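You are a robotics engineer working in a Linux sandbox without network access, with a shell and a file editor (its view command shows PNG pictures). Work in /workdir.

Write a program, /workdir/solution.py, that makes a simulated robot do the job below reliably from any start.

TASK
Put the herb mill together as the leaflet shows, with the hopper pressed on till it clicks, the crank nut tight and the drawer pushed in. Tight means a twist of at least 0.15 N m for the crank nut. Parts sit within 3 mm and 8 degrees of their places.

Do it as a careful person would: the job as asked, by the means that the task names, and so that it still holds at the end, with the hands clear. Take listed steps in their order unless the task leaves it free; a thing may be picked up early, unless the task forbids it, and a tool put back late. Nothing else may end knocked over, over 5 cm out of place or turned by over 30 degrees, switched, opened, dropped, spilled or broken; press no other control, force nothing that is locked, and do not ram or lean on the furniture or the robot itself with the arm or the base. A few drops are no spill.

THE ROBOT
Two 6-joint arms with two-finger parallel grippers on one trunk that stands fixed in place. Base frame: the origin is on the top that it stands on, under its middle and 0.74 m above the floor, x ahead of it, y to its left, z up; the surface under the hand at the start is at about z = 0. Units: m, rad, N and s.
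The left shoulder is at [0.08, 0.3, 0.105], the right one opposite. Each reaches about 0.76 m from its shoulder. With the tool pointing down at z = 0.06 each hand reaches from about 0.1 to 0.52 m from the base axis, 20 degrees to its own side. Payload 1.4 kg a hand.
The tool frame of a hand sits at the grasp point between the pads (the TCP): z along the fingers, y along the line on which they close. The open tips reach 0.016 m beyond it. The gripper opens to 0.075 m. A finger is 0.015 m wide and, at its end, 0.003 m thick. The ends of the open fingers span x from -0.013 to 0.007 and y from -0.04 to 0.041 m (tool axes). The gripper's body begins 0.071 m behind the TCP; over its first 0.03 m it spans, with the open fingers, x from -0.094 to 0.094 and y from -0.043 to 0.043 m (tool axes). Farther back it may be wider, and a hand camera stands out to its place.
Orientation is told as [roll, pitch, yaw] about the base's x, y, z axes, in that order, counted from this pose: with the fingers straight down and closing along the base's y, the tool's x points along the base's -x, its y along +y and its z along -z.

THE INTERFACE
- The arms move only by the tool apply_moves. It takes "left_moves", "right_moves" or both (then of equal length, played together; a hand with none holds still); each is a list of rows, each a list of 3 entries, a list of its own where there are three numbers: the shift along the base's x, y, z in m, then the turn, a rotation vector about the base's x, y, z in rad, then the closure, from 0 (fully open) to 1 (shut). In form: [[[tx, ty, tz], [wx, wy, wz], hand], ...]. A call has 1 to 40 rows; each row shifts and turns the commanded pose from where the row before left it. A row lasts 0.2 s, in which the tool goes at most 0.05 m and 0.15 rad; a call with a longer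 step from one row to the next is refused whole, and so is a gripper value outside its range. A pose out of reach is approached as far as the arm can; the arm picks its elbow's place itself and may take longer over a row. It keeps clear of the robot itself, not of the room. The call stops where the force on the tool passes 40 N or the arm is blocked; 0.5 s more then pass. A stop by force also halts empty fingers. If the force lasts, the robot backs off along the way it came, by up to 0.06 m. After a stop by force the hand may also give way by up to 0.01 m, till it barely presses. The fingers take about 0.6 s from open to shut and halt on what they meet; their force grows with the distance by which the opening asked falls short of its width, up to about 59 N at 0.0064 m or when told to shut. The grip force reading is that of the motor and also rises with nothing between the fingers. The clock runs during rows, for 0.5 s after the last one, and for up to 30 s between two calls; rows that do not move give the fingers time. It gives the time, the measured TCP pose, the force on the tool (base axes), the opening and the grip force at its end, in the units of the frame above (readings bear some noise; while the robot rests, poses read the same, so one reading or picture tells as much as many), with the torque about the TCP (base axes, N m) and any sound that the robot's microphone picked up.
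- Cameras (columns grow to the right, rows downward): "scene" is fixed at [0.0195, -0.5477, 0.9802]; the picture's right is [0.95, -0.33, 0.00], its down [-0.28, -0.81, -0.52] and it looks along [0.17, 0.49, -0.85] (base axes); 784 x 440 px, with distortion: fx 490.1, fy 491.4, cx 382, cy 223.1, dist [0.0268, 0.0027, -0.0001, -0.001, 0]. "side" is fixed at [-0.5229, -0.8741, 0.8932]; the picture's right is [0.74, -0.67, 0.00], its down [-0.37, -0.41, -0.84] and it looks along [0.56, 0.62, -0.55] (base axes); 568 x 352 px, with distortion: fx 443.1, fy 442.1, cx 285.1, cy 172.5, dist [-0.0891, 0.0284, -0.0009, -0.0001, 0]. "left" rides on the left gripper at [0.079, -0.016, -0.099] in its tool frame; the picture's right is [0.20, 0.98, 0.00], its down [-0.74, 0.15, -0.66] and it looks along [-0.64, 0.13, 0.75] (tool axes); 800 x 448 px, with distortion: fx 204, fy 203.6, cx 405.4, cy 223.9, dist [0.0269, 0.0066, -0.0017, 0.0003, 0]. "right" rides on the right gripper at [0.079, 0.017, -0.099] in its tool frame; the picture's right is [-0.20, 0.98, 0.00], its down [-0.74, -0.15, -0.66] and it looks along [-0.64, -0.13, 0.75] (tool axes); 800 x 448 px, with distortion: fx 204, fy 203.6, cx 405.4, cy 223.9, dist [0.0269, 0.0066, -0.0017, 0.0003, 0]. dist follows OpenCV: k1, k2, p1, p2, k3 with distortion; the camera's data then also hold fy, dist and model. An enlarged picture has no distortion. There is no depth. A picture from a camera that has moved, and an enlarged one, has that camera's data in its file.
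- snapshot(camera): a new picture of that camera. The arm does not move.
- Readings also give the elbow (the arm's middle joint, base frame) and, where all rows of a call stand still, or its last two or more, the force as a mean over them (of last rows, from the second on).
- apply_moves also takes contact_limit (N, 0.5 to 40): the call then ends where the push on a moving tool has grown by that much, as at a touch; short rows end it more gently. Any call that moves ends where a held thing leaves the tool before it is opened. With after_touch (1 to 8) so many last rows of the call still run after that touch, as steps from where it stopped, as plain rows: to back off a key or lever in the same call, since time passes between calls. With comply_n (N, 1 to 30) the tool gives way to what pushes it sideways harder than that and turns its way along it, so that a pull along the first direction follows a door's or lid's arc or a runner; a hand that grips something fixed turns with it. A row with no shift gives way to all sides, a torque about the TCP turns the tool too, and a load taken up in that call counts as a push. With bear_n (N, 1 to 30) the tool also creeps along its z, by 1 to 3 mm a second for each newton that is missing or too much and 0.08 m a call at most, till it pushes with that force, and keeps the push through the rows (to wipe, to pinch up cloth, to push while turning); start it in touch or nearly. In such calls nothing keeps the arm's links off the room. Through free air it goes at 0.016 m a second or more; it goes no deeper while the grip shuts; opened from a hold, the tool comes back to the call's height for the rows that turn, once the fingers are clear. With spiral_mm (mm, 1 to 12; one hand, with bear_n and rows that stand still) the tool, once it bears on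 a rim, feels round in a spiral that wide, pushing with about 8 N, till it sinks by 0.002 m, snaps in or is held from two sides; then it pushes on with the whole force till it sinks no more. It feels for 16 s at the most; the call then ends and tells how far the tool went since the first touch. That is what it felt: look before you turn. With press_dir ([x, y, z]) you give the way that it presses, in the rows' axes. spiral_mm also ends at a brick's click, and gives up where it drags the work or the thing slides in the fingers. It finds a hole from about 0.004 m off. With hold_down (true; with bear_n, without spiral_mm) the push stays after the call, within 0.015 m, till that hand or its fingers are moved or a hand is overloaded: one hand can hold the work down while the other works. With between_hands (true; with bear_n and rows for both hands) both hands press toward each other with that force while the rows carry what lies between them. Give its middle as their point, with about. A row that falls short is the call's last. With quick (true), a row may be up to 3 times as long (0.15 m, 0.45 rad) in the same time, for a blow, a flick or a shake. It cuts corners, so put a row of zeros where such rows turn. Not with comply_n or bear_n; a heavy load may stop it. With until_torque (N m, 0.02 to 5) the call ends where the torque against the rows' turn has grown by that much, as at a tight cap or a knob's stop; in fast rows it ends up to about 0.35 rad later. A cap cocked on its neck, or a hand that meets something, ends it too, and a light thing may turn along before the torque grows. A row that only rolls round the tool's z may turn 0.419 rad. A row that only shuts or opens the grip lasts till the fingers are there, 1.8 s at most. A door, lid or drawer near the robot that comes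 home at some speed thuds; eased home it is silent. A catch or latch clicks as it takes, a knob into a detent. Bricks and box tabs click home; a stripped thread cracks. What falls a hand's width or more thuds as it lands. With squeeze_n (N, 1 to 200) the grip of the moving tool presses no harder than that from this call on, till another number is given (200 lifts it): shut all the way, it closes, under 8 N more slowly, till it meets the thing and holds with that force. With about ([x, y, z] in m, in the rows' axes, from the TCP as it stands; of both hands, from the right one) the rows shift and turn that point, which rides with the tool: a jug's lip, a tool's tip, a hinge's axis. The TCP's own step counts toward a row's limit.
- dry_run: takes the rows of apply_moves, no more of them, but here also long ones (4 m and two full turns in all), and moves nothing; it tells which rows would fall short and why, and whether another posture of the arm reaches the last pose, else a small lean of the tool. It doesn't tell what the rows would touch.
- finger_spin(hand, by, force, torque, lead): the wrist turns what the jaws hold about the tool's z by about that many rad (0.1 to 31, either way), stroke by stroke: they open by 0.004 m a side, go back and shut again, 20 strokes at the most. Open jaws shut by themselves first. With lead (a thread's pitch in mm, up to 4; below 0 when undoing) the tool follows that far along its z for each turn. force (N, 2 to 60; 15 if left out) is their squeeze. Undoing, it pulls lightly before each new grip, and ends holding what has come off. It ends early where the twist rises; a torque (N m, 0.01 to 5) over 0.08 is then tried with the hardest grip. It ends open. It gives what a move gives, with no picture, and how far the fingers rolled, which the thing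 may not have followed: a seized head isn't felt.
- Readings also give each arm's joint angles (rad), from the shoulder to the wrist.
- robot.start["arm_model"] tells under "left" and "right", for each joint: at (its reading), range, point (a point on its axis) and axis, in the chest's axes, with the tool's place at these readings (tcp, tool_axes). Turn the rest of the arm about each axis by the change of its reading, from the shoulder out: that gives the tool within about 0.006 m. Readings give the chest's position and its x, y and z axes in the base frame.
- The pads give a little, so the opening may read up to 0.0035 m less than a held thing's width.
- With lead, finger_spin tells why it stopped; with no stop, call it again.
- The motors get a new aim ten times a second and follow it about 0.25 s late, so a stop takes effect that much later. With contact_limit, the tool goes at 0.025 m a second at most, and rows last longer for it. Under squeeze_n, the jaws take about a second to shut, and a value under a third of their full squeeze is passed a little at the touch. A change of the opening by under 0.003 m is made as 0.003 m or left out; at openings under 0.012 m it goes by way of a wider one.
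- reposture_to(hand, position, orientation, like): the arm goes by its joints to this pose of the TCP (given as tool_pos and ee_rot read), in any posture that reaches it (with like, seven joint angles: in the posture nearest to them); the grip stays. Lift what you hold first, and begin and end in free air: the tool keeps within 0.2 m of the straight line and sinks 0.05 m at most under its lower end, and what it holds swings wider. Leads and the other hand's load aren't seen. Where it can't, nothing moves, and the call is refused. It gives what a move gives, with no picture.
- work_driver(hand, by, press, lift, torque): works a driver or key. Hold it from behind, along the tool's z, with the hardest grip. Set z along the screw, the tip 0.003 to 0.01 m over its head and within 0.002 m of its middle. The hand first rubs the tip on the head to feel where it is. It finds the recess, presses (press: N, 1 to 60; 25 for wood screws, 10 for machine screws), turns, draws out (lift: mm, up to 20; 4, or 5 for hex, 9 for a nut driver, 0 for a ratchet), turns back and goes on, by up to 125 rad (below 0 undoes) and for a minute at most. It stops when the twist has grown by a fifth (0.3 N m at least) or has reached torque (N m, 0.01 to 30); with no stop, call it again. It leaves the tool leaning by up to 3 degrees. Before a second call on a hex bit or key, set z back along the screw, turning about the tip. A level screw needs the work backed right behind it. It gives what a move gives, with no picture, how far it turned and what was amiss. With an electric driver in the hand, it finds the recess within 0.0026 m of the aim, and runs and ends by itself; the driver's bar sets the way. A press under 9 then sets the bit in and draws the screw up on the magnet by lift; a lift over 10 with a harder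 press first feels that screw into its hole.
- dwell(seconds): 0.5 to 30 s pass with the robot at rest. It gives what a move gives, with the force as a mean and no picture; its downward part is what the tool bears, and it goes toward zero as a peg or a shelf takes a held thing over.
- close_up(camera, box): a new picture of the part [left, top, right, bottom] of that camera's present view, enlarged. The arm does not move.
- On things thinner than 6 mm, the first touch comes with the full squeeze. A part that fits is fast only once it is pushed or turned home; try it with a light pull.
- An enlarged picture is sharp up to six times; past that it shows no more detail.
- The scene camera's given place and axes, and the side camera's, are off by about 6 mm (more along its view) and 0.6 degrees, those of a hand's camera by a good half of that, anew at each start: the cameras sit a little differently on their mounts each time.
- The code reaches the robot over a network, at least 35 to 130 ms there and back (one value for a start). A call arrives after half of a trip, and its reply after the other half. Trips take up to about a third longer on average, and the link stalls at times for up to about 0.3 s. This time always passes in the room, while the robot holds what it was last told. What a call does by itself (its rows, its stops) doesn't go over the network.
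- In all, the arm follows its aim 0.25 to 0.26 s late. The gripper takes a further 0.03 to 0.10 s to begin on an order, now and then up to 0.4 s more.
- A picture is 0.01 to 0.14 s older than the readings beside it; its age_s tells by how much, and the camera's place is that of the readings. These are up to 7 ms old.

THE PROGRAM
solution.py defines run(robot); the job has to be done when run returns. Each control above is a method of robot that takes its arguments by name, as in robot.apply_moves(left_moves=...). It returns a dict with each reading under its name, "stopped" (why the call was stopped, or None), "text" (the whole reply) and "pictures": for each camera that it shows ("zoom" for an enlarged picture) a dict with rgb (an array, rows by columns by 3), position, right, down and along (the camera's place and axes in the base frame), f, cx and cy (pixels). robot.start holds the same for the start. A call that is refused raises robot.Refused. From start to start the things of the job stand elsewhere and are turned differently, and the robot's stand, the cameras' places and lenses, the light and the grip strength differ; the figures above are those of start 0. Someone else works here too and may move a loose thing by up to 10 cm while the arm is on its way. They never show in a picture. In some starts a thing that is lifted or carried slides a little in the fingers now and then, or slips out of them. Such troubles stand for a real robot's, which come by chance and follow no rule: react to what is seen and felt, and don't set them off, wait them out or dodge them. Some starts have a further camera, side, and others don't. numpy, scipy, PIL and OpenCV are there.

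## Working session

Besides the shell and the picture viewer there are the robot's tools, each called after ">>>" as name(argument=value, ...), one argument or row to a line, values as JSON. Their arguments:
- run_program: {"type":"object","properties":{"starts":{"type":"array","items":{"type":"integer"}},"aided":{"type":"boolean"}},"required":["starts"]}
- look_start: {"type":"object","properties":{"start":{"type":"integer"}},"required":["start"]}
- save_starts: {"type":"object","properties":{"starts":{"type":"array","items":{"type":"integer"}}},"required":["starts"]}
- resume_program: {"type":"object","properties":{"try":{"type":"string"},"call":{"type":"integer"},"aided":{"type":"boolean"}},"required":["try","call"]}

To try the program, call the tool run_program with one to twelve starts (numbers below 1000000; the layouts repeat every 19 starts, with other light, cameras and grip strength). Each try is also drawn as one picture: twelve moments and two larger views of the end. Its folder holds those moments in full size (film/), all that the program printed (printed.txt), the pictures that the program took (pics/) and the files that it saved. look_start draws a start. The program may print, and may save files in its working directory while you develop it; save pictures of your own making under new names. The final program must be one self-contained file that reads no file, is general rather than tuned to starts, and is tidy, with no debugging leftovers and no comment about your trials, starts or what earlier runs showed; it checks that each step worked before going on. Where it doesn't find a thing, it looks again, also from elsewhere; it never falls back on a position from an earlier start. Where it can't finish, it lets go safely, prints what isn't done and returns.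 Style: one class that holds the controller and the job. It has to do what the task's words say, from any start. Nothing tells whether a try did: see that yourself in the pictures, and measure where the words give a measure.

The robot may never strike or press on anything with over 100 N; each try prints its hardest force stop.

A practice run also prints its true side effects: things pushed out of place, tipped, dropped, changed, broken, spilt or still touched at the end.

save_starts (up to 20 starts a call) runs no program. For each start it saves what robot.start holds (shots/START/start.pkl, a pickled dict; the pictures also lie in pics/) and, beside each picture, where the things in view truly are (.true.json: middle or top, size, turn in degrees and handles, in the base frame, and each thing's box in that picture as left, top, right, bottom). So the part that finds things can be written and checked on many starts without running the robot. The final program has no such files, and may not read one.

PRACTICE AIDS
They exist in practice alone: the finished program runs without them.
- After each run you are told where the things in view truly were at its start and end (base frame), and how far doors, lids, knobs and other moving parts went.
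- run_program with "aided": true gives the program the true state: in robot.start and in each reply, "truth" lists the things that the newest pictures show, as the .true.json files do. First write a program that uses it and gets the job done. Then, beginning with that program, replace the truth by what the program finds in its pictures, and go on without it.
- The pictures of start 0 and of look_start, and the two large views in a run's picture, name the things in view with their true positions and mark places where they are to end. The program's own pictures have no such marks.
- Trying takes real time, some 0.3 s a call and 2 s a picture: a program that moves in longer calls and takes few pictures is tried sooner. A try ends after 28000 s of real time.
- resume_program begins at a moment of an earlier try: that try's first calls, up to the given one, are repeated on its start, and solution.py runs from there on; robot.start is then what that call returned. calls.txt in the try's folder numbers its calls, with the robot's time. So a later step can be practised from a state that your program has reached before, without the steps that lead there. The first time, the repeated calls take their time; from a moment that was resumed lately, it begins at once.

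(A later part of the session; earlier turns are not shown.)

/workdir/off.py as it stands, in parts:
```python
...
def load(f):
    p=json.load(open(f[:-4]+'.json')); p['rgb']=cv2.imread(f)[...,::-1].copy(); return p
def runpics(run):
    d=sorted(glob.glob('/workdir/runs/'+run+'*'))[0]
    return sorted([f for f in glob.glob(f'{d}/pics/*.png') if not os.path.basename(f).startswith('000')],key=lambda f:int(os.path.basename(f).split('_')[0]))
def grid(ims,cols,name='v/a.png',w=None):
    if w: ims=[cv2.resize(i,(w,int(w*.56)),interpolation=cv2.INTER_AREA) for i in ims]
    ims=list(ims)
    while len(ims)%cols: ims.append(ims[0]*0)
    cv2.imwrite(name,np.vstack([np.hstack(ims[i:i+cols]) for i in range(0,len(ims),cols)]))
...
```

```bash
cd /workdir && cat vis.py off.py shapes0.py mont.py
```

```text
import numpy as np, cv2
from types import SimpleNamespace as Box
from lib import rv,logr,Rz,Ry,Rx,T_,inv,camT
def moved(T,P): return P@T[:3,:3].T+T[:3,3]
def solid(tris=None,pts=None,tans=None,cones=()):
    z=np.zeros((0,3))
    return Box(tris=np.zeros((0,3,3)) if tris is None else np.array(tris,float),pts=z if pts is None else np.array(pts,float),tans=z if tans is None else np.array(tans,float),cones=list(cones))
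def join(*S):
    return solid(np.concatenate([s.tris for s in S]),np.concatenate([s.pts for s in S]),np.concatenate([s.tans for s in S]),sum([s.cones for s in S],[]))
def placed(s,T):
    return solid(moved(T,s.tris),moved(T,s.pts),s.tans@T[:3,:3].T,[(moved(T,a),moved(T,b),r0,r1,n) for a,b,r0,r1,n in s.cones])
def wire(a,b,step):
    a,b=np.array(a,float),np.array(b,float); L=np.linalg.norm(b-a); n=max(1,int(round(L/step)))
    return solid(pts=a+np.outer((np.arange(n)+.5)/n,b-a),tans=np.tile((b-a)/L,(n,1)))
def block(lo,hi,step,edges=True):
    c=np.array([[(lo,hi)[i>>k&1][k] for k in range(3)] for i in range(8)],float)
    quads=[(0,1,3,2),(4,5,7,6),(0,1,5,4),(2,3,7,6),(0,2,6,4),(1,3,7,5)]
    S=solid([c[[q[0],q[i],q[i+1]]] for q in quads for i in (1,2)])
    return join(S,*[wire(c[i],c[i|1<<k],step) for i in range(8) for k in range(3) if not i>>k&1 and edges])
def lathe(prof,step,arc=None,soft=(),n=32):
    a0,a1=arc or (0,2*np.pi); n=int(np.ceil(n*(a1-a0)/2/np.pi))
    ring=lambda r,z,a:np.c_[r*np.cos(a),r*np.sin(a),np.full(len(a),z)]
    A=np.linspace(a0,a1,n+1); parts=[]
    for i,(r,z) in enumerate(prof):
        if r>0 and i not in soft and (i==0 or (r,z)!=prof[0]):
            m=max(10,int(r*(a1-a0)/step)); a=a0+(np.arange(m)+.5)/m*(a1-a0)
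            parts.append(solid(pts=ring(r,z,a),tans=np.c_[-np.sin(a),np.cos(a),0*a]))
    for (r0,z0),(r1,z1) in zip(prof,prof[1:]):
        p,q=ring(r0,z0,A),ring(r1,z1,A); t=[]
        if r0>0: t.append(np.stack([p[:-1],p[1:],q[1:]],1))
        if r1>0: t.append(np.stack([p[:-1],q[:-1],q[1:]],1))
        k=int(round(abs(z1-z0)/step))
        parts.append(solid(np.concatenate(t),cones=[(np.array([0,0,z0]),np.array([0,0,z1]),r0,r1,k)] if k and z1>z0 else []))
        if arc and np.hypot(r1-r0,z1-z0)>step: parts+=[wire(p[j],q[j],step) for j in (0,-1)]
    return join(*parts)
def outline(s,eye):
    P,D=[s.pts],[s.tans]
    for a,b,r0,r1,n in s.cones:
        h=np.linalg.norm(b-a); z=(b-a)/h; e=eye-a; ez=e@z; x=e-ez*z; d=np.linalg.norm(x)+1e-9; x=x/d
        c=(r0+(r1-r0)*ez/h)/d
        if abs(c)>=.98: continue
        for sg in (1,-1):
            u=c*x+sg*np.sqrt(1-c*c)*np.cross(z,x); p,q=a+r0*u,b+r1*u
            P.append(p+np.outer((np.arange(n)+.5)/n,q-p)); D.append(np.tile((q-p)/np.linalg.norm(q-p),(n,1)))
    return np.concatenate(P),np.concatenate(D)
def unhidden(P,eye,tris,slack=.0012):
    if not len(tris) or not len(P): return np.ones(len(P),bool)
    a,b,c=((tris[:,i]-eye).astype(np.float32) for i in range(3)); d=(P-eye).astype(np.float32)
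    ab,bc,ca=np.cross(a,b),np.cross(b,c),np.cross(c,a); det=(ab*c).sum(1); sg=np.sign(det)[:,None]
    u,v,w=d@(ab*sg).T,d@(bc*sg).T,d@(ca*sg).T
    reach=(1-slack/np.linalg.norm(d,axis=1))[:,None]
    return ~((u>=0)&(v>=0)&(w>=0)&((u+v+w)*reach>np.abs(det)+1e-14)).any(1)
def view(p,T=None):
    rgb=np.asarray(p['rgb'])
    v=Box(rgb=rgb,T=camT(p) if T is None else T,f=np.array([p['f'],p.get('fy',p['f'])]),c=np.array([p['cx'],p['cy']]),dist=p.get('dist'),size=np.array(rgb.shape[1::-1]),layers={})
    v.img=np.sqrt(rgb.astype(np.float32)+4)*16
    return v
def lens(v,Y):
    xy=Y[...,:2]/np.maximum(Y[...,2:],1e-3)
    if v.dist is not None:
        k1,k2,p1,p2,k3=v.dist; x,y=xy[...,0],xy[...,1]; r2=x*x+y*y; q=np.minimum(r2,6); d=1+q*(k1+q*(k2+q*k3))
        xy=np.stack([x*d+2*p1*x*y+p2*(r2+2*x*x),y*d+p1*(r2+2*y*y)+2*p2*x*y],-1)
    return xy*v.f+v.c
def pixels(v,X): return lens(v,(X-v.T[:3,3])@v.T[:3,:3])
def inside(v,uv,m=2): return ((uv>m)&(uv<v.size-1-m)).all(-1)
def sample(img,uv):
    uv=uv.astype(np.float32); return cv2.remap(img,uv[...,0],uv[...,1],cv2.INTER_LINEAR,borderMode=cv2.BORDER_REPLICATE)
def blurred(v,s):
    if s not in v.layers: v.layers[s]=cv2.GaussianBlur(v.img,(0,0),s)
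    return v.layers[s]
def seen_edges(v,s,T,hide=None,most=500):
    """Visible edge points and tangents of a shape, in its own frame."""
    eye=moved(inv(T),v.T[:3,3]); P,D=outline(s,eye); X=moved(T,P)
    ok=inside(v,pixels(v,X),4)&((X-v.T[:3,3])@v.T[:3,2]>.02)
    ray=(P-eye)/np.linalg.norm(P-eye,axis=1)[:,None]
    ok&=np.abs((ray*D).sum(1))<.97
    P,D,X=P[ok],D[ok],X[ok]
    if len(P)>2*most: k=np.linspace(0,len(P)-1,2*most).astype(int); P,D,X=P[k],D[k],X[k]
    ok=unhidden(P,eye,s.tris)
    if hide is not None: ok[ok]=unhidden(X[ok],v.T[:3,3],hide)
    return P[ok],D[ok]
def normals(v,X,D):
    uv=pixels(v,X); t=pixels(v,X+1e-4*D)-uv; t/=np.linalg.norm(t,axis=-1,keepdims=True)+1e-12
    return uv,t,t[...,::-1]*[1,-1]
def find_edges(v,uv,t,n,reach):
    """Offset along each normal to the likeliest picture edge within reach pixels, and its strength."""
    step=max(.5,reach/8); s=np.arange(-18,19)*step
    img=blurred(v,.7 if step<1 else 1.2 if step<2.5 else 2.5)
    line=uv[:,None]+s[:,None]*n[:,None]
    w=max(1.5,min(step*1.5,4))
    prof=sum(sample(img,line+k*w*t[:,None]) for k in (-1,0,1))/3
    k=2 if step<.8 else 1
    g=np.linalg.norm(prof[:,2*k:]-prof[:,:-2*k],axis=2); s=s[k:-k]
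    peak=(g[:,1:-1]>=g[:,:-2])&(g[:,1:-1]>g[:,2:])
    q=g[:,1:-1]**2; q=q/(q+10**2)*(1+.25*g[:,1:-1]/(g.max(1,keepdims=True)+1e-6))/1.25
    j=(q*peak*np.exp(-.5*(s[1:-1]/reach)**2)).argmax(1); i=np.arange(len(j))
    a,b,c=g[i,j],g[i,j+1],g[i,j+2]
    return s[j+1]+step*np.clip(.5*(a-c)/np.minimum(a-2*b+c,-1e-6),-.5,.5),q[i,j]*peak[i,j]
def nudged(T,x,about):
    R=rv(x[3:]); return T_(R@T[:3,:3],R@(T[:3,3]-about)+about+x[:3])
def draw(v,items,name=None,scale=1,hide=None):
    im=cv2.resize(v.rgb[...,::-1].copy(),None,fx=scale,fy=scale,interpolation=cv2.INTER_CUBIC)
    for s,T in items:
        P,D=seen_edges(v,s,T,hide,most=3000)
        for u in (pixels(v,moved(T,P))+.5)*scale-.5: cv2.circle(im,tuple(int(round(a*16)) for a in u),14,(255,255,0),-1,cv2.LINE_AA,4)
    if name: cv2.imwrite(name,im)
    return im
from vis import *
from lib import *
import json,glob,os
if os.path.exists("/workdir/v/a.png"): os.remove("/workdir/v/a.png")
def load(f):
    p=json.load(open(f[:-4]+'.json')); p['rgb']=cv2.imread(f)[...,::-1].copy(); return p
def runpics(run):
    d=sorted(glob.glob('/workdir/runs/'+run+'*'))[0]
    return sorted([f for f in glob.glob(f'{d}/pics/*.png') if not os.path.basename(f).startswith('000')],key=lambda f:int(os.path.basename(f).split('_')[0]))
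def grid(ims,cols,name='v/a.png',w=None):
    if w: ims=[cv2.resize(i,(w,int(w*.56)),interpolation=cv2.INTER_AREA) for i in ims]
    ims=list(ims)
    while len(ims)%cols: ims.append(ims[0]*0)
    cv2.imwrite(name,np.vstack([np.hstack(ims[i:i+cols]) for i in range(0,len(ims),cols)]))
def pnp(v,X,uv):
    K=np.array([[v.f[0],0,v.c[0]],[0,v.f[1],v.c[1]],[0,0,1]]); Ti=inv(v.T)
    ok,r,t=cv2.solvePnP(np.array(X,float),np.array(uv,float),K,v.dist if v.dist is None else np.array(v.dist),logr(Ti[:3,:3]).reshape(3,1).copy(),Ti[:3,3].reshape(3,1).copy(),True)
    return inv(T_(rv(r.ravel()),t.ravel()))
def fitdims(make,dims,free,views,poses,reaches=(12,8,5,3,2,2,1.5,1.5),prior=(.01,.1),sd=.003,hide=None):
    """Joint fit of dimensions and one pose for each view."""
    dims=dict(dims); d0=dict(dims); poses=list(poses); n=len(free)
    for reach in np.repeat(reaches,2):
        s=make(dims); alt=[make({**dims,k:dims[k]+1e-6}) for k in free]
        N=n+6*len(views); H=np.zeros((N,N)); g=np.zeros(N); st=[]
        for i,(v,T) in enumerate(zip(views,poses)):
            eye=moved(inv(T),v.T[:3,3]); P,D=outline(s,eye); X=moved(T,P)
            ok=inside(v,pixels(v,X),4); ok[ok]=unhidden(P[ok],eye,s.tris)
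            if hide: ok[ok]=unhidden(X[ok],v.T[:3,3],hide[i])
            X=X[ok]; uv,t,nn=normals(v,X,D[ok]@T[:3,:3].T); e,q=find_edges(v,uv,t,nn,reach)
            Jm=np.zeros((len(X),N))
            for k,a in enumerate(alt):
                P2=outline(a,eye)[0]
                if len(P2)==len(P): Jm[:,k]=((pixels(v,moved(T,P2[ok]))-uv)*nn).sum(1)/1e-6
            for k in range(6): Jm[:,n+6*i+k]=((pixels(v,moved(nudged(T,np.eye(6)[k]*1e-6,T[:3,3]),P[ok]))-uv)*nn).sum(1)/1e-6
            w=q/(1+(e/reach*1.5)**2)/reach**2
            H+=Jm.T@(Jm*w[:,None]); g+=Jm.T@(w*e); st.append('%.2f'%np.mean(q*np.exp(-.5*(e/1.5)**2)))
        W=np.r_[np.full(n,sd**-2),np.tile([prior[0]**-2]*3+[prior[1]**-2]*3,len(views))]
        g[:n]+=np.array([d0[k]-dims[k] for k in free])/sd**2
        x=np.linalg.solve(H+np.diag(W),g)
        for k,a in zip(free,x): dims[k]+=a
        poses=[nudged(T,x[n+6*i:n+6*i+6],T[:3,3]) for i,T in enumerate(poses)]
    print('match',st); print({k:round(float(dims[k])*1000,2) for k in free})
    return dims,poses
def shift_search(v,s,T,rng=120,step=3):
    P,D=seen_edges(v,s,T,most=150); uv,t,n=normals(v,moved(T,P),D@T[:3,:3].T)
    im=blurred(v,2.5); gx=cv2.Sobel(im,-1,1,0)/8*5; gy=cv2.Sobel(im,-1,0,1)/8*5
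    o=np.stack(np.meshgrid(*[np.arange(-rng,rng+1,step)]*2),-1).reshape(-1,2)
    U=o[:,None]+uv; g=((sample(gx,U)*n[:,:1]+sample(gy,U)*n[:,1:])**2).sum(2); sc=(g/(g+200)*inside(v,U)).mean(1); b=o[sc.argmax()]
    c=moved(inv(v.T),moved(T,P).mean(0)); c2=np.r_[c[:2]+b/v.f*c[2],c[2]]
    ax=np.cross(c,c2)/np.linalg.norm(c)/np.linalg.norm(c2)
    return v.T@T_(rv(ax))@inv(v.T)@T
from vis import *
BASE=dict(W=.05,D=.05,Df=.05,H=.058,slot=.0046,ro=.031,ri=.0243,top=.0695,ch=.0012,co=.001,pl=.012,roof=.046,wi=.036,rh=.018,off=.013,rb=.008,rp=.0045,zb=.054)
def base(d,st=.002):
    W,D,H=d['W'],d['D'],d['H']
    a=np.arcsin(d['slot']/.027)
    collar=[(d['ro'],H),(d['ro'],d['top']-d['co']),(d['ro']-d['co'],d['top']),(d['ri']+d['ch'],d['top']),(d['ri'],d['top']-d['ch']),(d['ri'],H),(d['ro'],H)]
    f=-d['Df'];pl=d['pl'];wi=d['wi'];rf=d['roof'];rh=d['rh']
    parts=[block([-.075,-.075-d['off'],0],[.075,.075-d['off'],d['pl']],st),block([-W,f,rf],[W,-.025,H],st,False),block([-W,.025,rf],[W,D,H],st,False),
      block([-W,f,rf],[-.025,D,H],st,False),block([.025,f,rf],[W,D,H],st,False),
      block([-W,f,pl],[-wi,D,rf],st,False),block([wi,f,pl],[W,D,rf],st,False),block([-wi,D-.006,pl],[wi,D,rf],st,False),
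      lathe(collar,st/2,(a,np.pi-a)),lathe(collar,st/2,(np.pi+a,2*np.pi-a)),
      lathe([(.037,H),(rh,H),(rh,rf)],st/2,soft=(0,)),lathe([(d['rb'],rf),(d['rb'],d['zb']),(d['rp'],d['zb']),(d['rp'],rf)],st/2,soft=(0,3))]
    for poly in ([(-W,f,H),(W,f,H),(W,D,H),(-W,D,H),(-W,f,H),(-W,f,pl),(-wi,f,pl),(-wi,f,rf),(wi,f,rf),(wi,f,pl),(W,f,pl),(W,f,H)],[(W,f,pl),(W,D,pl),(W,D,H)],[(W,D,pl),(-W,D,pl),(-W,D,H)],[(-W,D,pl),(-W,f,pl)],[(wi,f,pl),(wi,0,pl)],[(-wi,f,pl),(-wi,0,pl)]):
        parts+=[wire(a,b,st) for a,b in zip(poly,poly[1:])]
    return join(*parts)
def quad(c,st):
    c=np.array(c,float); return join(solid([c[[0,1,2]],c[[0,2,3]]]),*[wire(c[i],c[(i+1)%4],st) for i in range(4)])
def board(st=.008): return quad([(-.165,-.15,.008),(.165,-.15,.008),(.165,.15,.008),(-.165,.15,.008)],st)
def leaflet(d,st=.008): return quad([(d['x0'],-d['w'],d['z0']),(d['x1'],-d['w'],d['z1']),(d['x1'],d['w'],d['z1']),(d['x0'],d['w'],d['z0'])],st)
LEAF=dict(x0=-.0965,x1=.06,z0=.001,z1=.265,w=.21)
import sys,cv2,numpy as np,glob,os
# usage: mont.py rundir cols width idx...   (idx: n-th picture after the start ones, or a glob in the run folder)
if os.path.exists('v/a.png'): os.remove('v/a.png')
d=sorted(glob.glob('runs/'+sys.argv[1]+'*'))[0]; cols=int(sys.argv[2]); w=int(sys.argv[3]); ims=[]
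allp=sorted([f for f in glob.glob(f'{d}/pics/*.png') if not os.path.basename(f).startswith('000')],key=lambda f:int(os.path.basename(f).split('_')[0]))
for k in sys.argv[4:]:
    for f in ([allp[int(k)-1]] if k.isdigit() else sorted(glob.glob(f'{d}/{k}'))):
        im=cv2.imread(f); im=cv2.resize(im,(w,int(w*0.56)),interpolation=cv2.INTER_AREA); cv2.putText(im,k if k.isdigit() else os.path.basename(f)[:-4],(4,18),0,0.6,(0,255,255),2); ims.append(im)
while len(ims)%cols: ims.append(ims[0]*0)
cv2.imwrite('v/a.png',np.vstack([np.hstack(ims[i:i+cols]) for i in range(0,len(ims),cols)]))
```

```bash
cd /workdir && python3 mont.py 006_start14 2 700 2 4 6 8 10 12 && cp v/a.png v/b.png && python3 mont.py 006_start5 2 700 2 4 6 8 10 12 14 16
```

```text
(no output)
```

View /workdir/v/b.png

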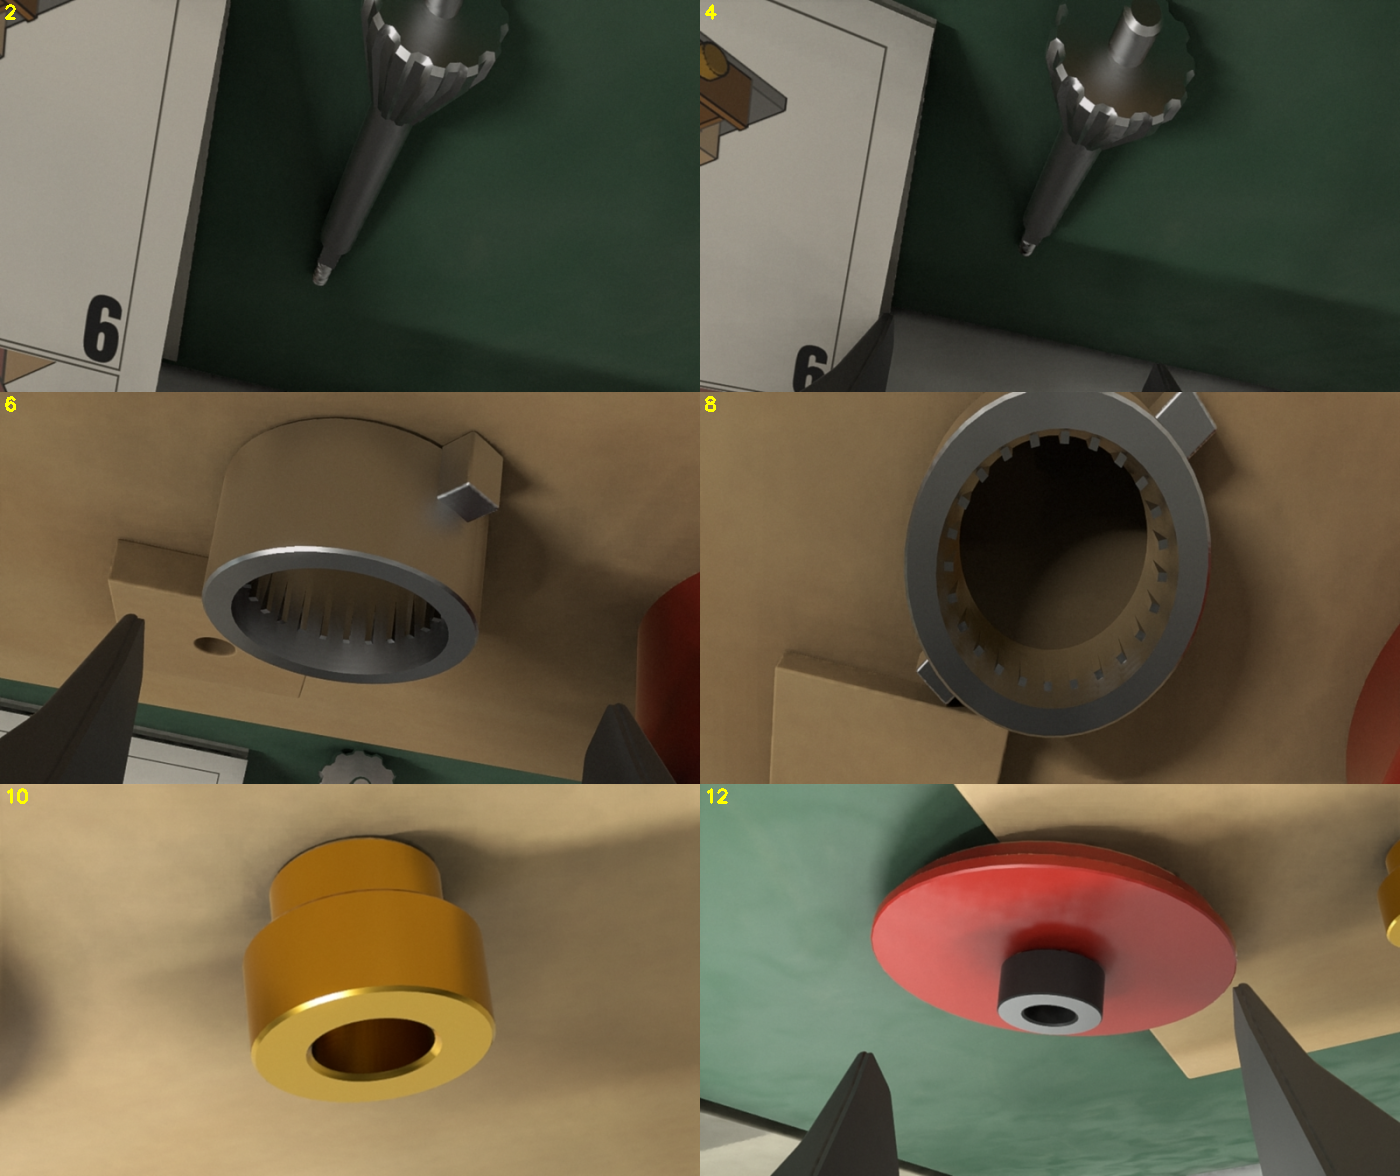

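View /workdir/v/a.png

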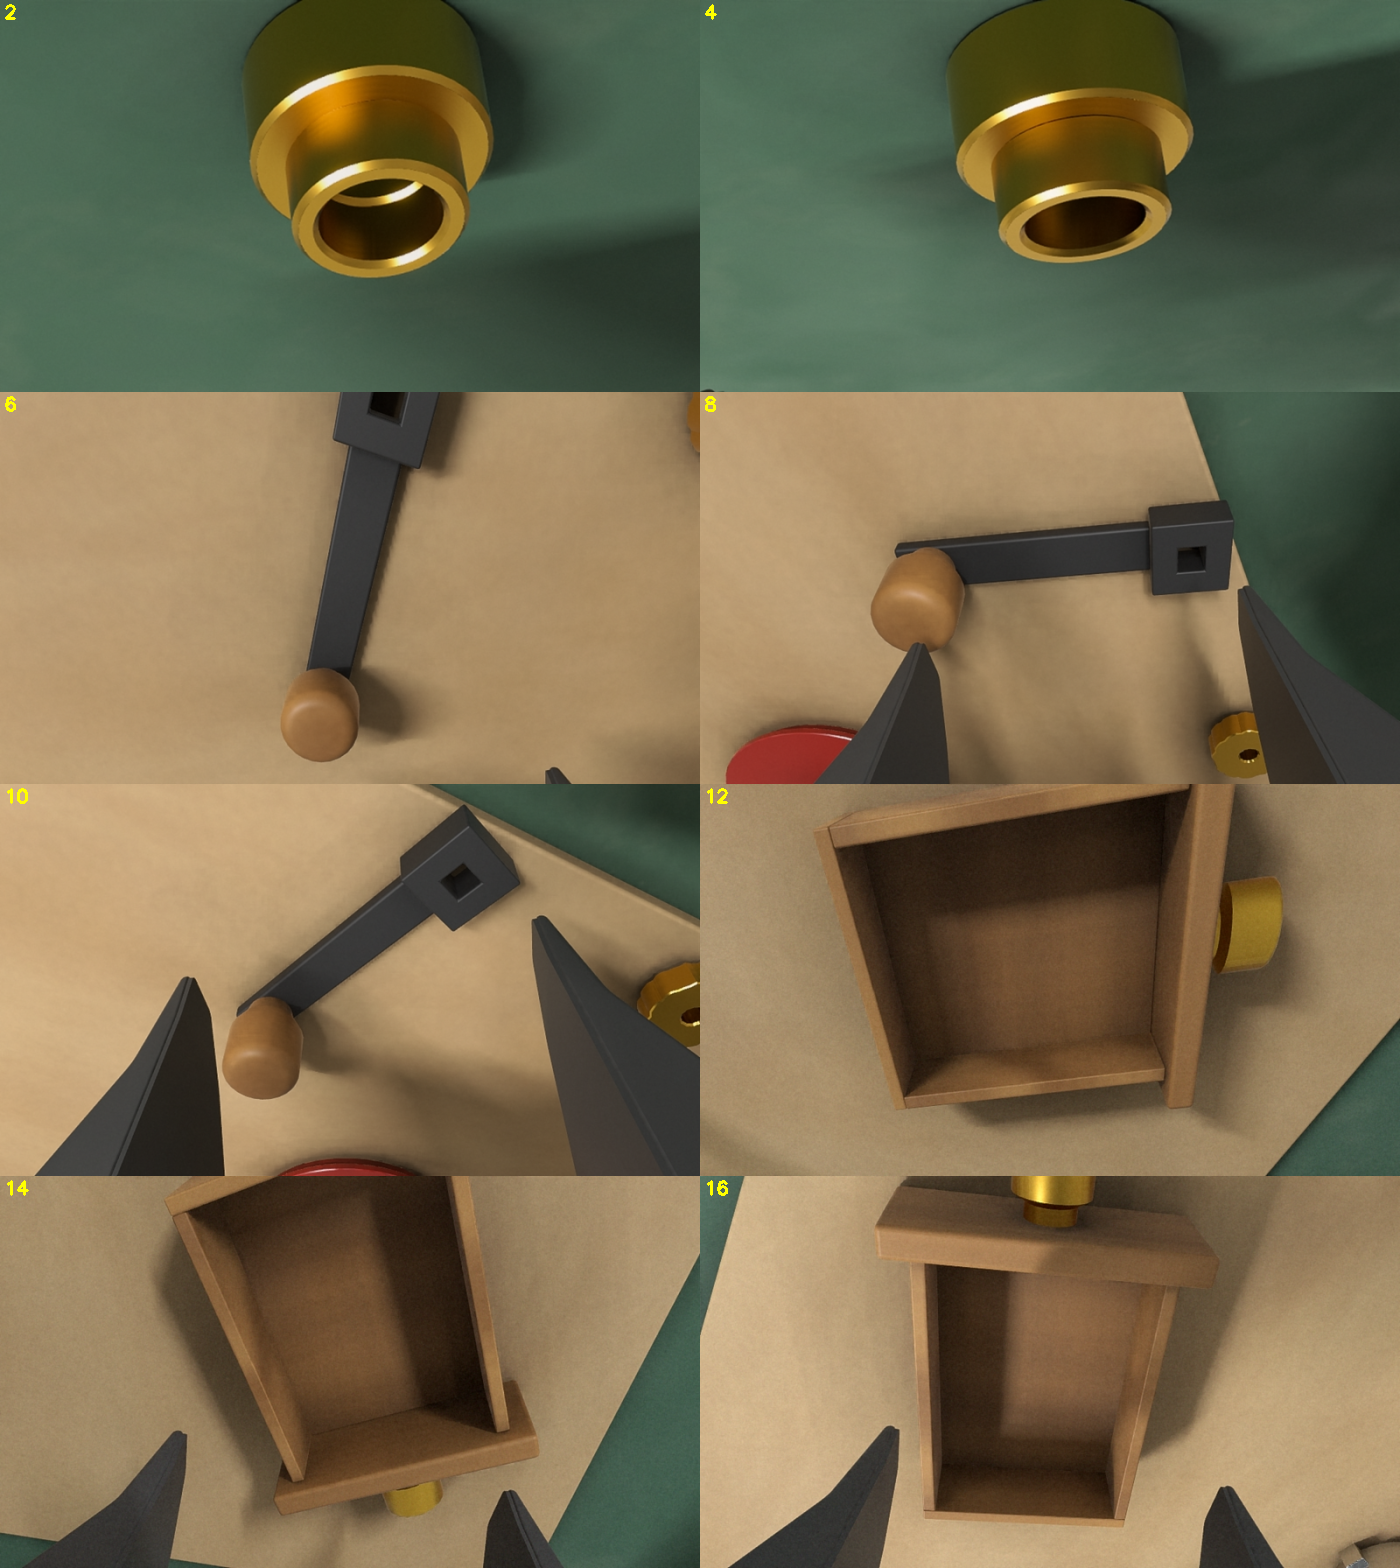

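```bash
cd /workdir && python3 mont.py 006_start16 2 700 6 8 10 12 14 20 22 23 && cp v/a.png v/b.png && python3 mont.py 006_start5 3 600 18 19 20 && cp v/a.png v/c.png && python3 mont.py 006_start10 2 700 2 4 6 8 13 18
```

```text
(no output)
```

View /workdir/v/b.png

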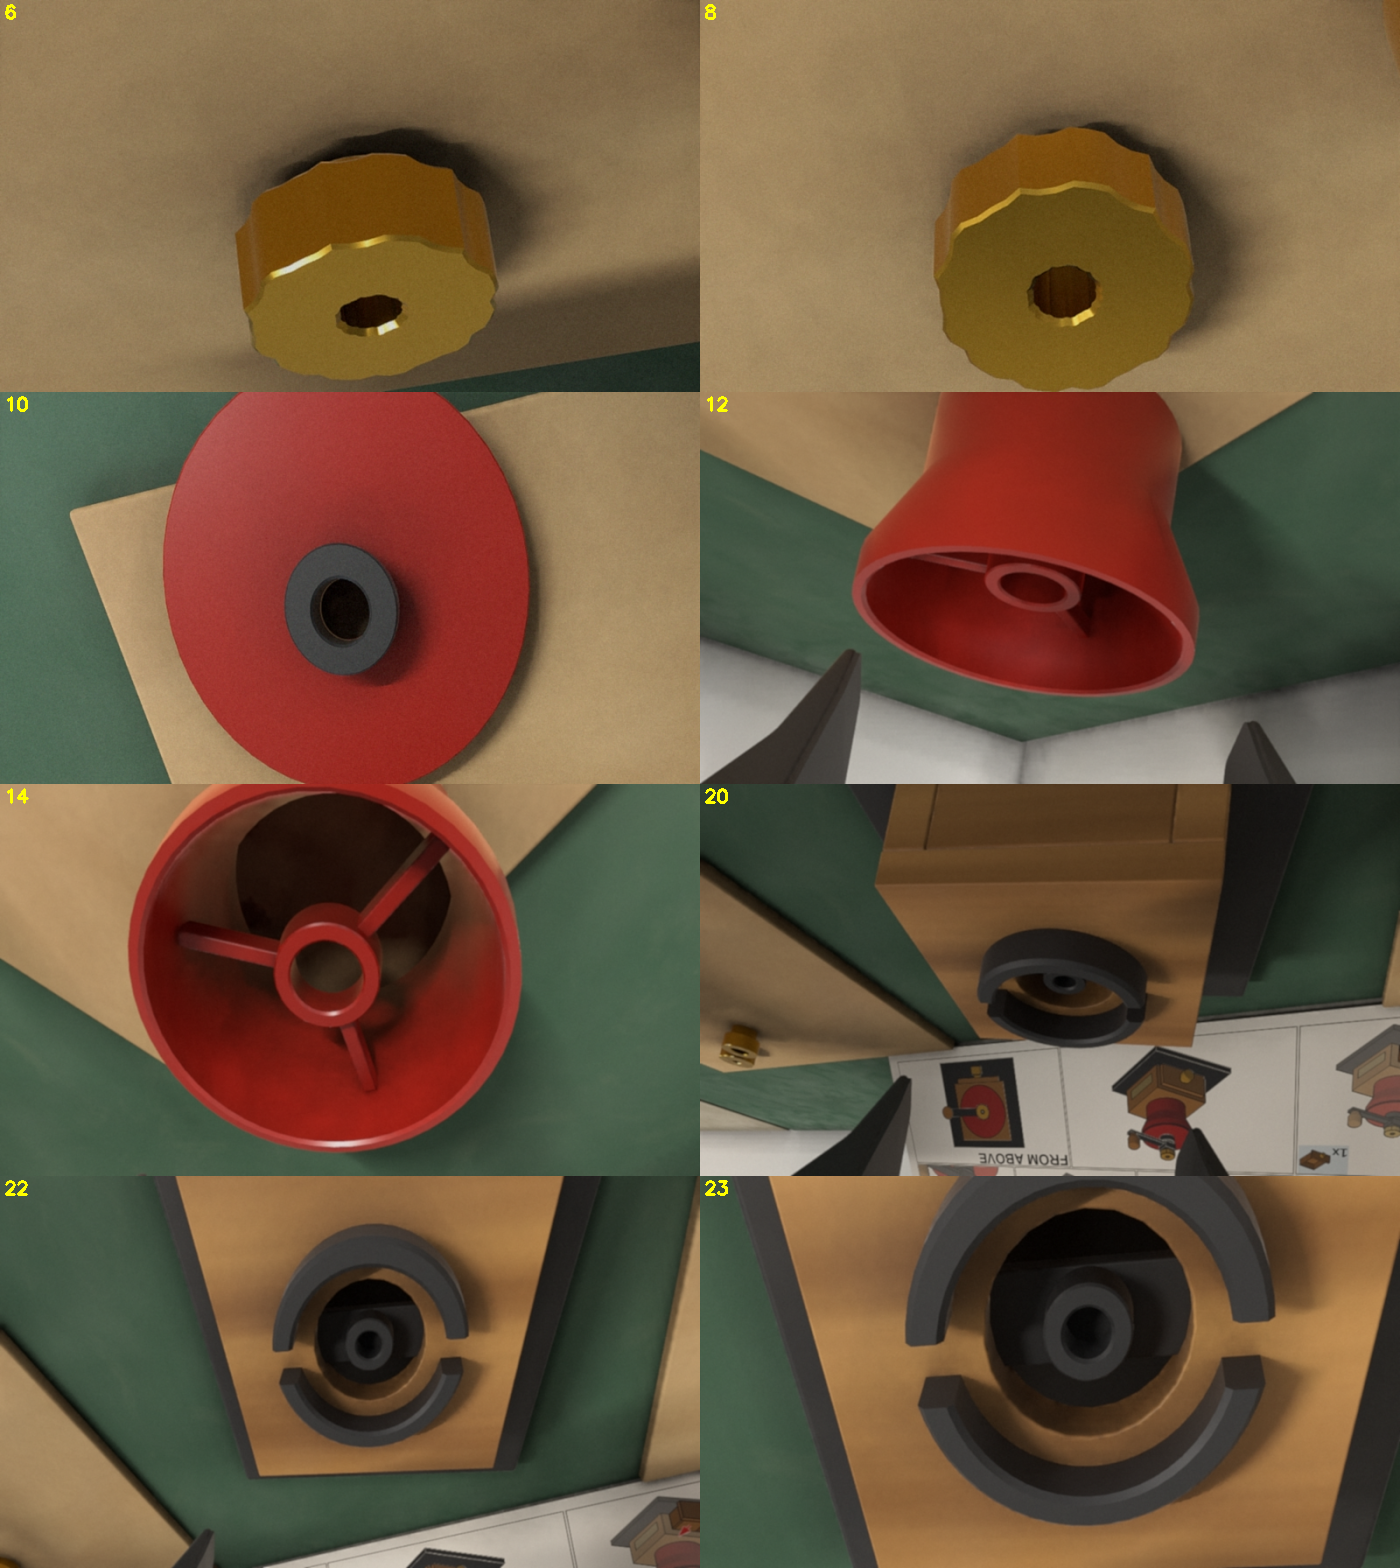

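View /workdir/v/c.png

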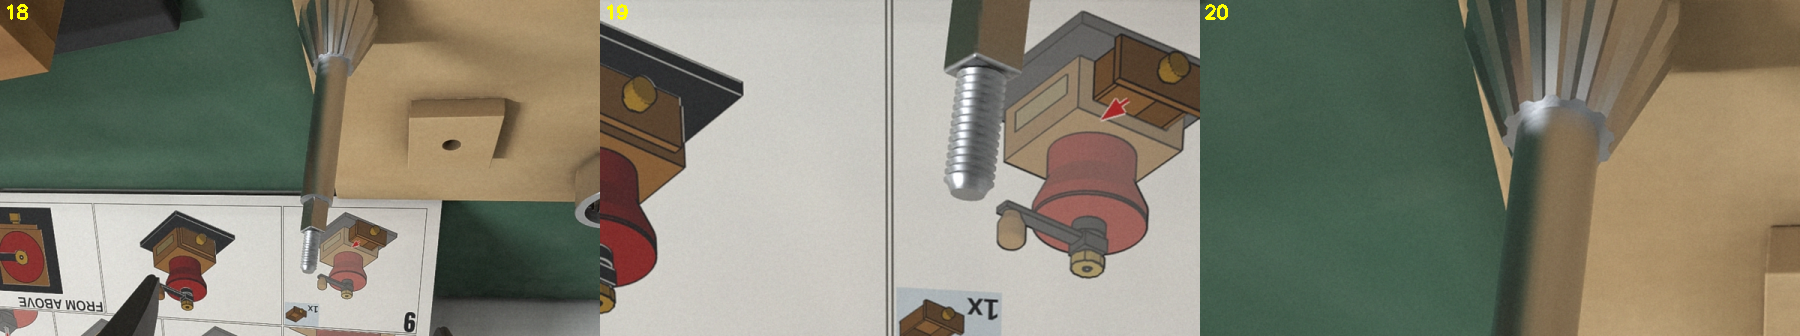

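View /workdir/v/a.png

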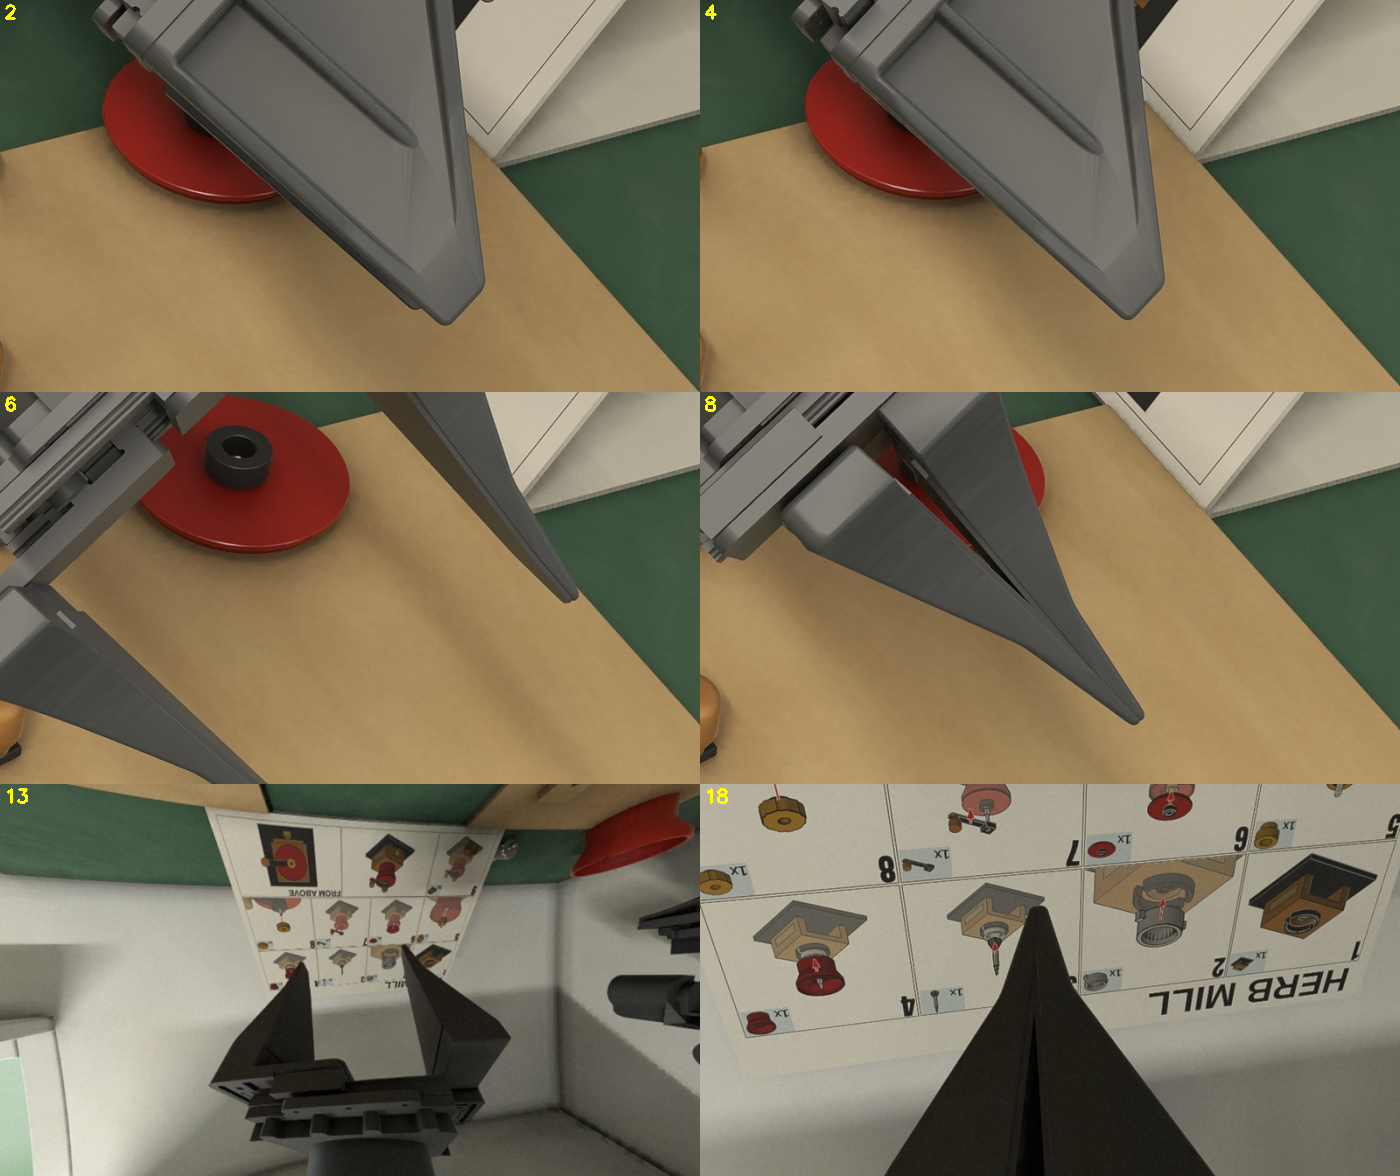

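```bash
cd /workdir && python3 - <<'E'
from off import *
f=runpics('006_start10')
ims=[]
for k in (1,5,7,9):
    p=load(f[k-1]); im=p['rgb'][...,::-1]; print(f[k-1],im.shape,{a:b for a,b in p.items() if a!='rgb'})
    ims.append(im)
grid(ims,2)
E
cat solution.py
```

```text
/workdir/runs/006_start10/pics/005_zoom.png (443, 784, 3) {'position': [0.0078, -0.8679, 0.6556], 'right': [0.9401, -0.3408, 0.0], 'down': [-0.1986, -0.548, -0.8125], 'along': [0.2769, 0.7639, -0.5829], 'f': 1063.1, 'cx': 164.6, 'cy': 112.7, 'age_s': 0.039}
/workdir/runs/006_start10/pics/013_zoom.png (443, 784, 3) {'position': [0.0078, -0.8679, 0.6556], 'right': [0.9401, -0.3408, 0.0], 'down': [-0.1986, -0.548, -0.8125], 'along': [0.2769, 0.7639, -0.5829], 'f': 1052.8, 'cx': 171.0, 'cy': 97.0, 'age_s': 0.027}
/workdir/runs/006_start10/pics/016_zoom.png (443, 784, 3) {'position': [0.0078, -0.8679, 0.6556], 'right': [0.9401, -0.3408, 0.0], 'down': [-0.1986, -0.548, -0.8125], 'along': [0.2769, 0.7639, -0.5829], 'f': 1052.8, 'cx': 170.0, 'cy': 97.0, 'age_s': 0.043}
/workdir/runs/006_start10/pics/021_zoom.png (443, 784, 3) {'position': [0.0078, -0.8679, 0.6556], 'right': [0.9401, -0.3408, 0.0], 'down': [-0.1986, -0.548, -0.8125], 'along': [0.2769, 0.7639, -0.5829], 'f': 1344.7, 'cx': -43.3, 'cy': 212.5, 'age_s': 0.053}
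import sys,os,json; sys.path.insert(0,'/workdir')
from lib import *
def run(robot):
    b=Bot(robot); t0=time.time()
    k=int(os.getcwd().split('start')[-1])
    tr={t['name']:t for t in json.load(open(f'/workdir/shots/{k}/pics/000_scene.true.json'))['things']}
    n=[0]
    def z(cam,X,r,label):
        if b.zoom(cam,X,r) is not None: n[0]+=1; print(n[0],cam,label)
    def look(h,name,rad,views,off=(0,0,0)):
        X=np.array(tr[name]['centre'])+off
        for (dr,zz,tilt,roll,daz) in views:
            d=X-SH[h]; az=np.arctan2(d[1],d[0])+np.radians(daz)
            p=np.array([X[0]+dr*np.cos(az),X[1]+dr*np.sin(az),zz])
            T=tool_pose(h,p,np.radians(tilt),np.radians(roll),az)
            if b.jgoto(h,T):
                b.line(h,[0,0,0]); b.snap(h); n[0]+=1; z(h,X,rad,name+str((dr,zz,tilt,roll,daz)))
    def up(h,zz=.17): p=b.pose(h)[:3,3]; b.jgoto(h,tool_pose(h,[p[0],p[1],zz],.5))
    if k==14:
        up('left'); look('left','burr spindle',.06,[(.0,.10,35,0,0),(-.01,.07,35,0,0)]); 
        up('left'); look('left','ring burr',.035,[(-.01,.07,35,0,0),(.05,.10,0,0,0)])
        up('right'); look('right','bearing bush',.02,[(-.01,.055,35,0,0)]); up('right'); look('right','hopper lid',.05,[(-.03,.06,35,0,0)])
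        up('right'); look('right','mill crank',.055,[(.04,.10,0,0,0)])
    if k==5:
        up('right'); look('right','bearing bush',.02,[(.0,.06,25,0,0),(-.01,.055,35,0,0)])
        up('right'); look('right','mill crank',.055,[(.04,.10,0,0,0),(0,.07,0,70,0),(0,.07,0,-70,0)])
        up('left'); look('left','mill drawer',.06,[(.05,.11,0,0,0),(0,.10,0,80,0),(0,.10,0,-80,0)])
        up('left'); b.jgoto('left',tool_pose('left',[.3,.25,.17],.6)); look('left','burr spindle',.065,[(-.05,.15,35,0,0)]);  z('left',np.array(tr['burr spindle']['centre'])+[0,0,.04],.02,'tip');  z('left',np.array(tr['burr spindle']['centre'])-[0,0,.04],.025,'cone')
    if k==16:
        up('right'); look('right','mill crank',.055,[(.04,.10,0,0,0),(-.03,.075,35,0,0)])
        up('right'); look('right','crank nut',.02,[(-.0,.055,35,0,0),(.01,.06,10,0,0)])
        up('right'); look('right','hopper lid',.05,[(.06,.09,-10,0,0)])
        up('left'); look('left','mill hopper',.055,[(-.06,.10,35,0,0),(0.02,.13,15,0,0)]); up('left')
        look('left','mill drawer',.06,[(.05,.11,0,0,0),(0,.10,0,80,0)])
        up('left'); look('left','mill base',.08,[(-.06,.12,35,0,0),(.02,.13,10,0,0)]); z('left',np.array(tr['mill base']['centre'])+[-.012,.004,.03],.035,'collar')
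    if k==10:
        # the gripper seen squarely by the scene camera
        e=b.pic['scene']['position']; h='right'; up(h)
        for which in ('y','-y','x','-x'):
            best=None
            for p in ([.3,-.35,.25],[.35,-.4,.3],[.4,-.45,.25],[.3,-.5,.25],[.4,-.4,.35],[.25,-.55,.3]):
                d=np.array(p)-e; d/=np.linalg.norm(d); d=-d if which[0]=='-' else d
                u=np.cross(d,[0,0,1]); u/=np.linalg.norm(u)
                for a in np.arange(0,6.28,.1):
                    zt=rv(d*a)@u
                    R=np.array([np.cross(d,zt),d,zt] if which[-1]=='y' else [d,np.cross(zt,d),zt]).T
                    T=T_(R,np.array(p)+.05*zt); m=b.kin[h].ik(T)[1]
                    if m>.1 and (best is None or m>best[0]): best=(m,T)
            if best is None: print('none',which); continue
            b.jgoto(h,best[1]); 
            for g in (0,1):
                b.line(h,[0,0,0],grip=g,still=3); T=b.pose(h); z('scene',T[:3,3]-.065*T[:3,2],.11,which+str(g)); z('scene',T[:3,3]-.02*T[:3,2],.045,which+str(g))
        for g in (0,.5,1):
            b.jgoto(h,tool_pose(h,[.4,-.2,.2],.9)); b.line(h,[0,0,0],grip=g,still=3); print(b.r['right_finger_gap']); b.snap(h); n[0]+=1; z(h,b.pose(h)[:3,3],.04,'fingers')
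    b.save(); print(time.time()-t0)
```

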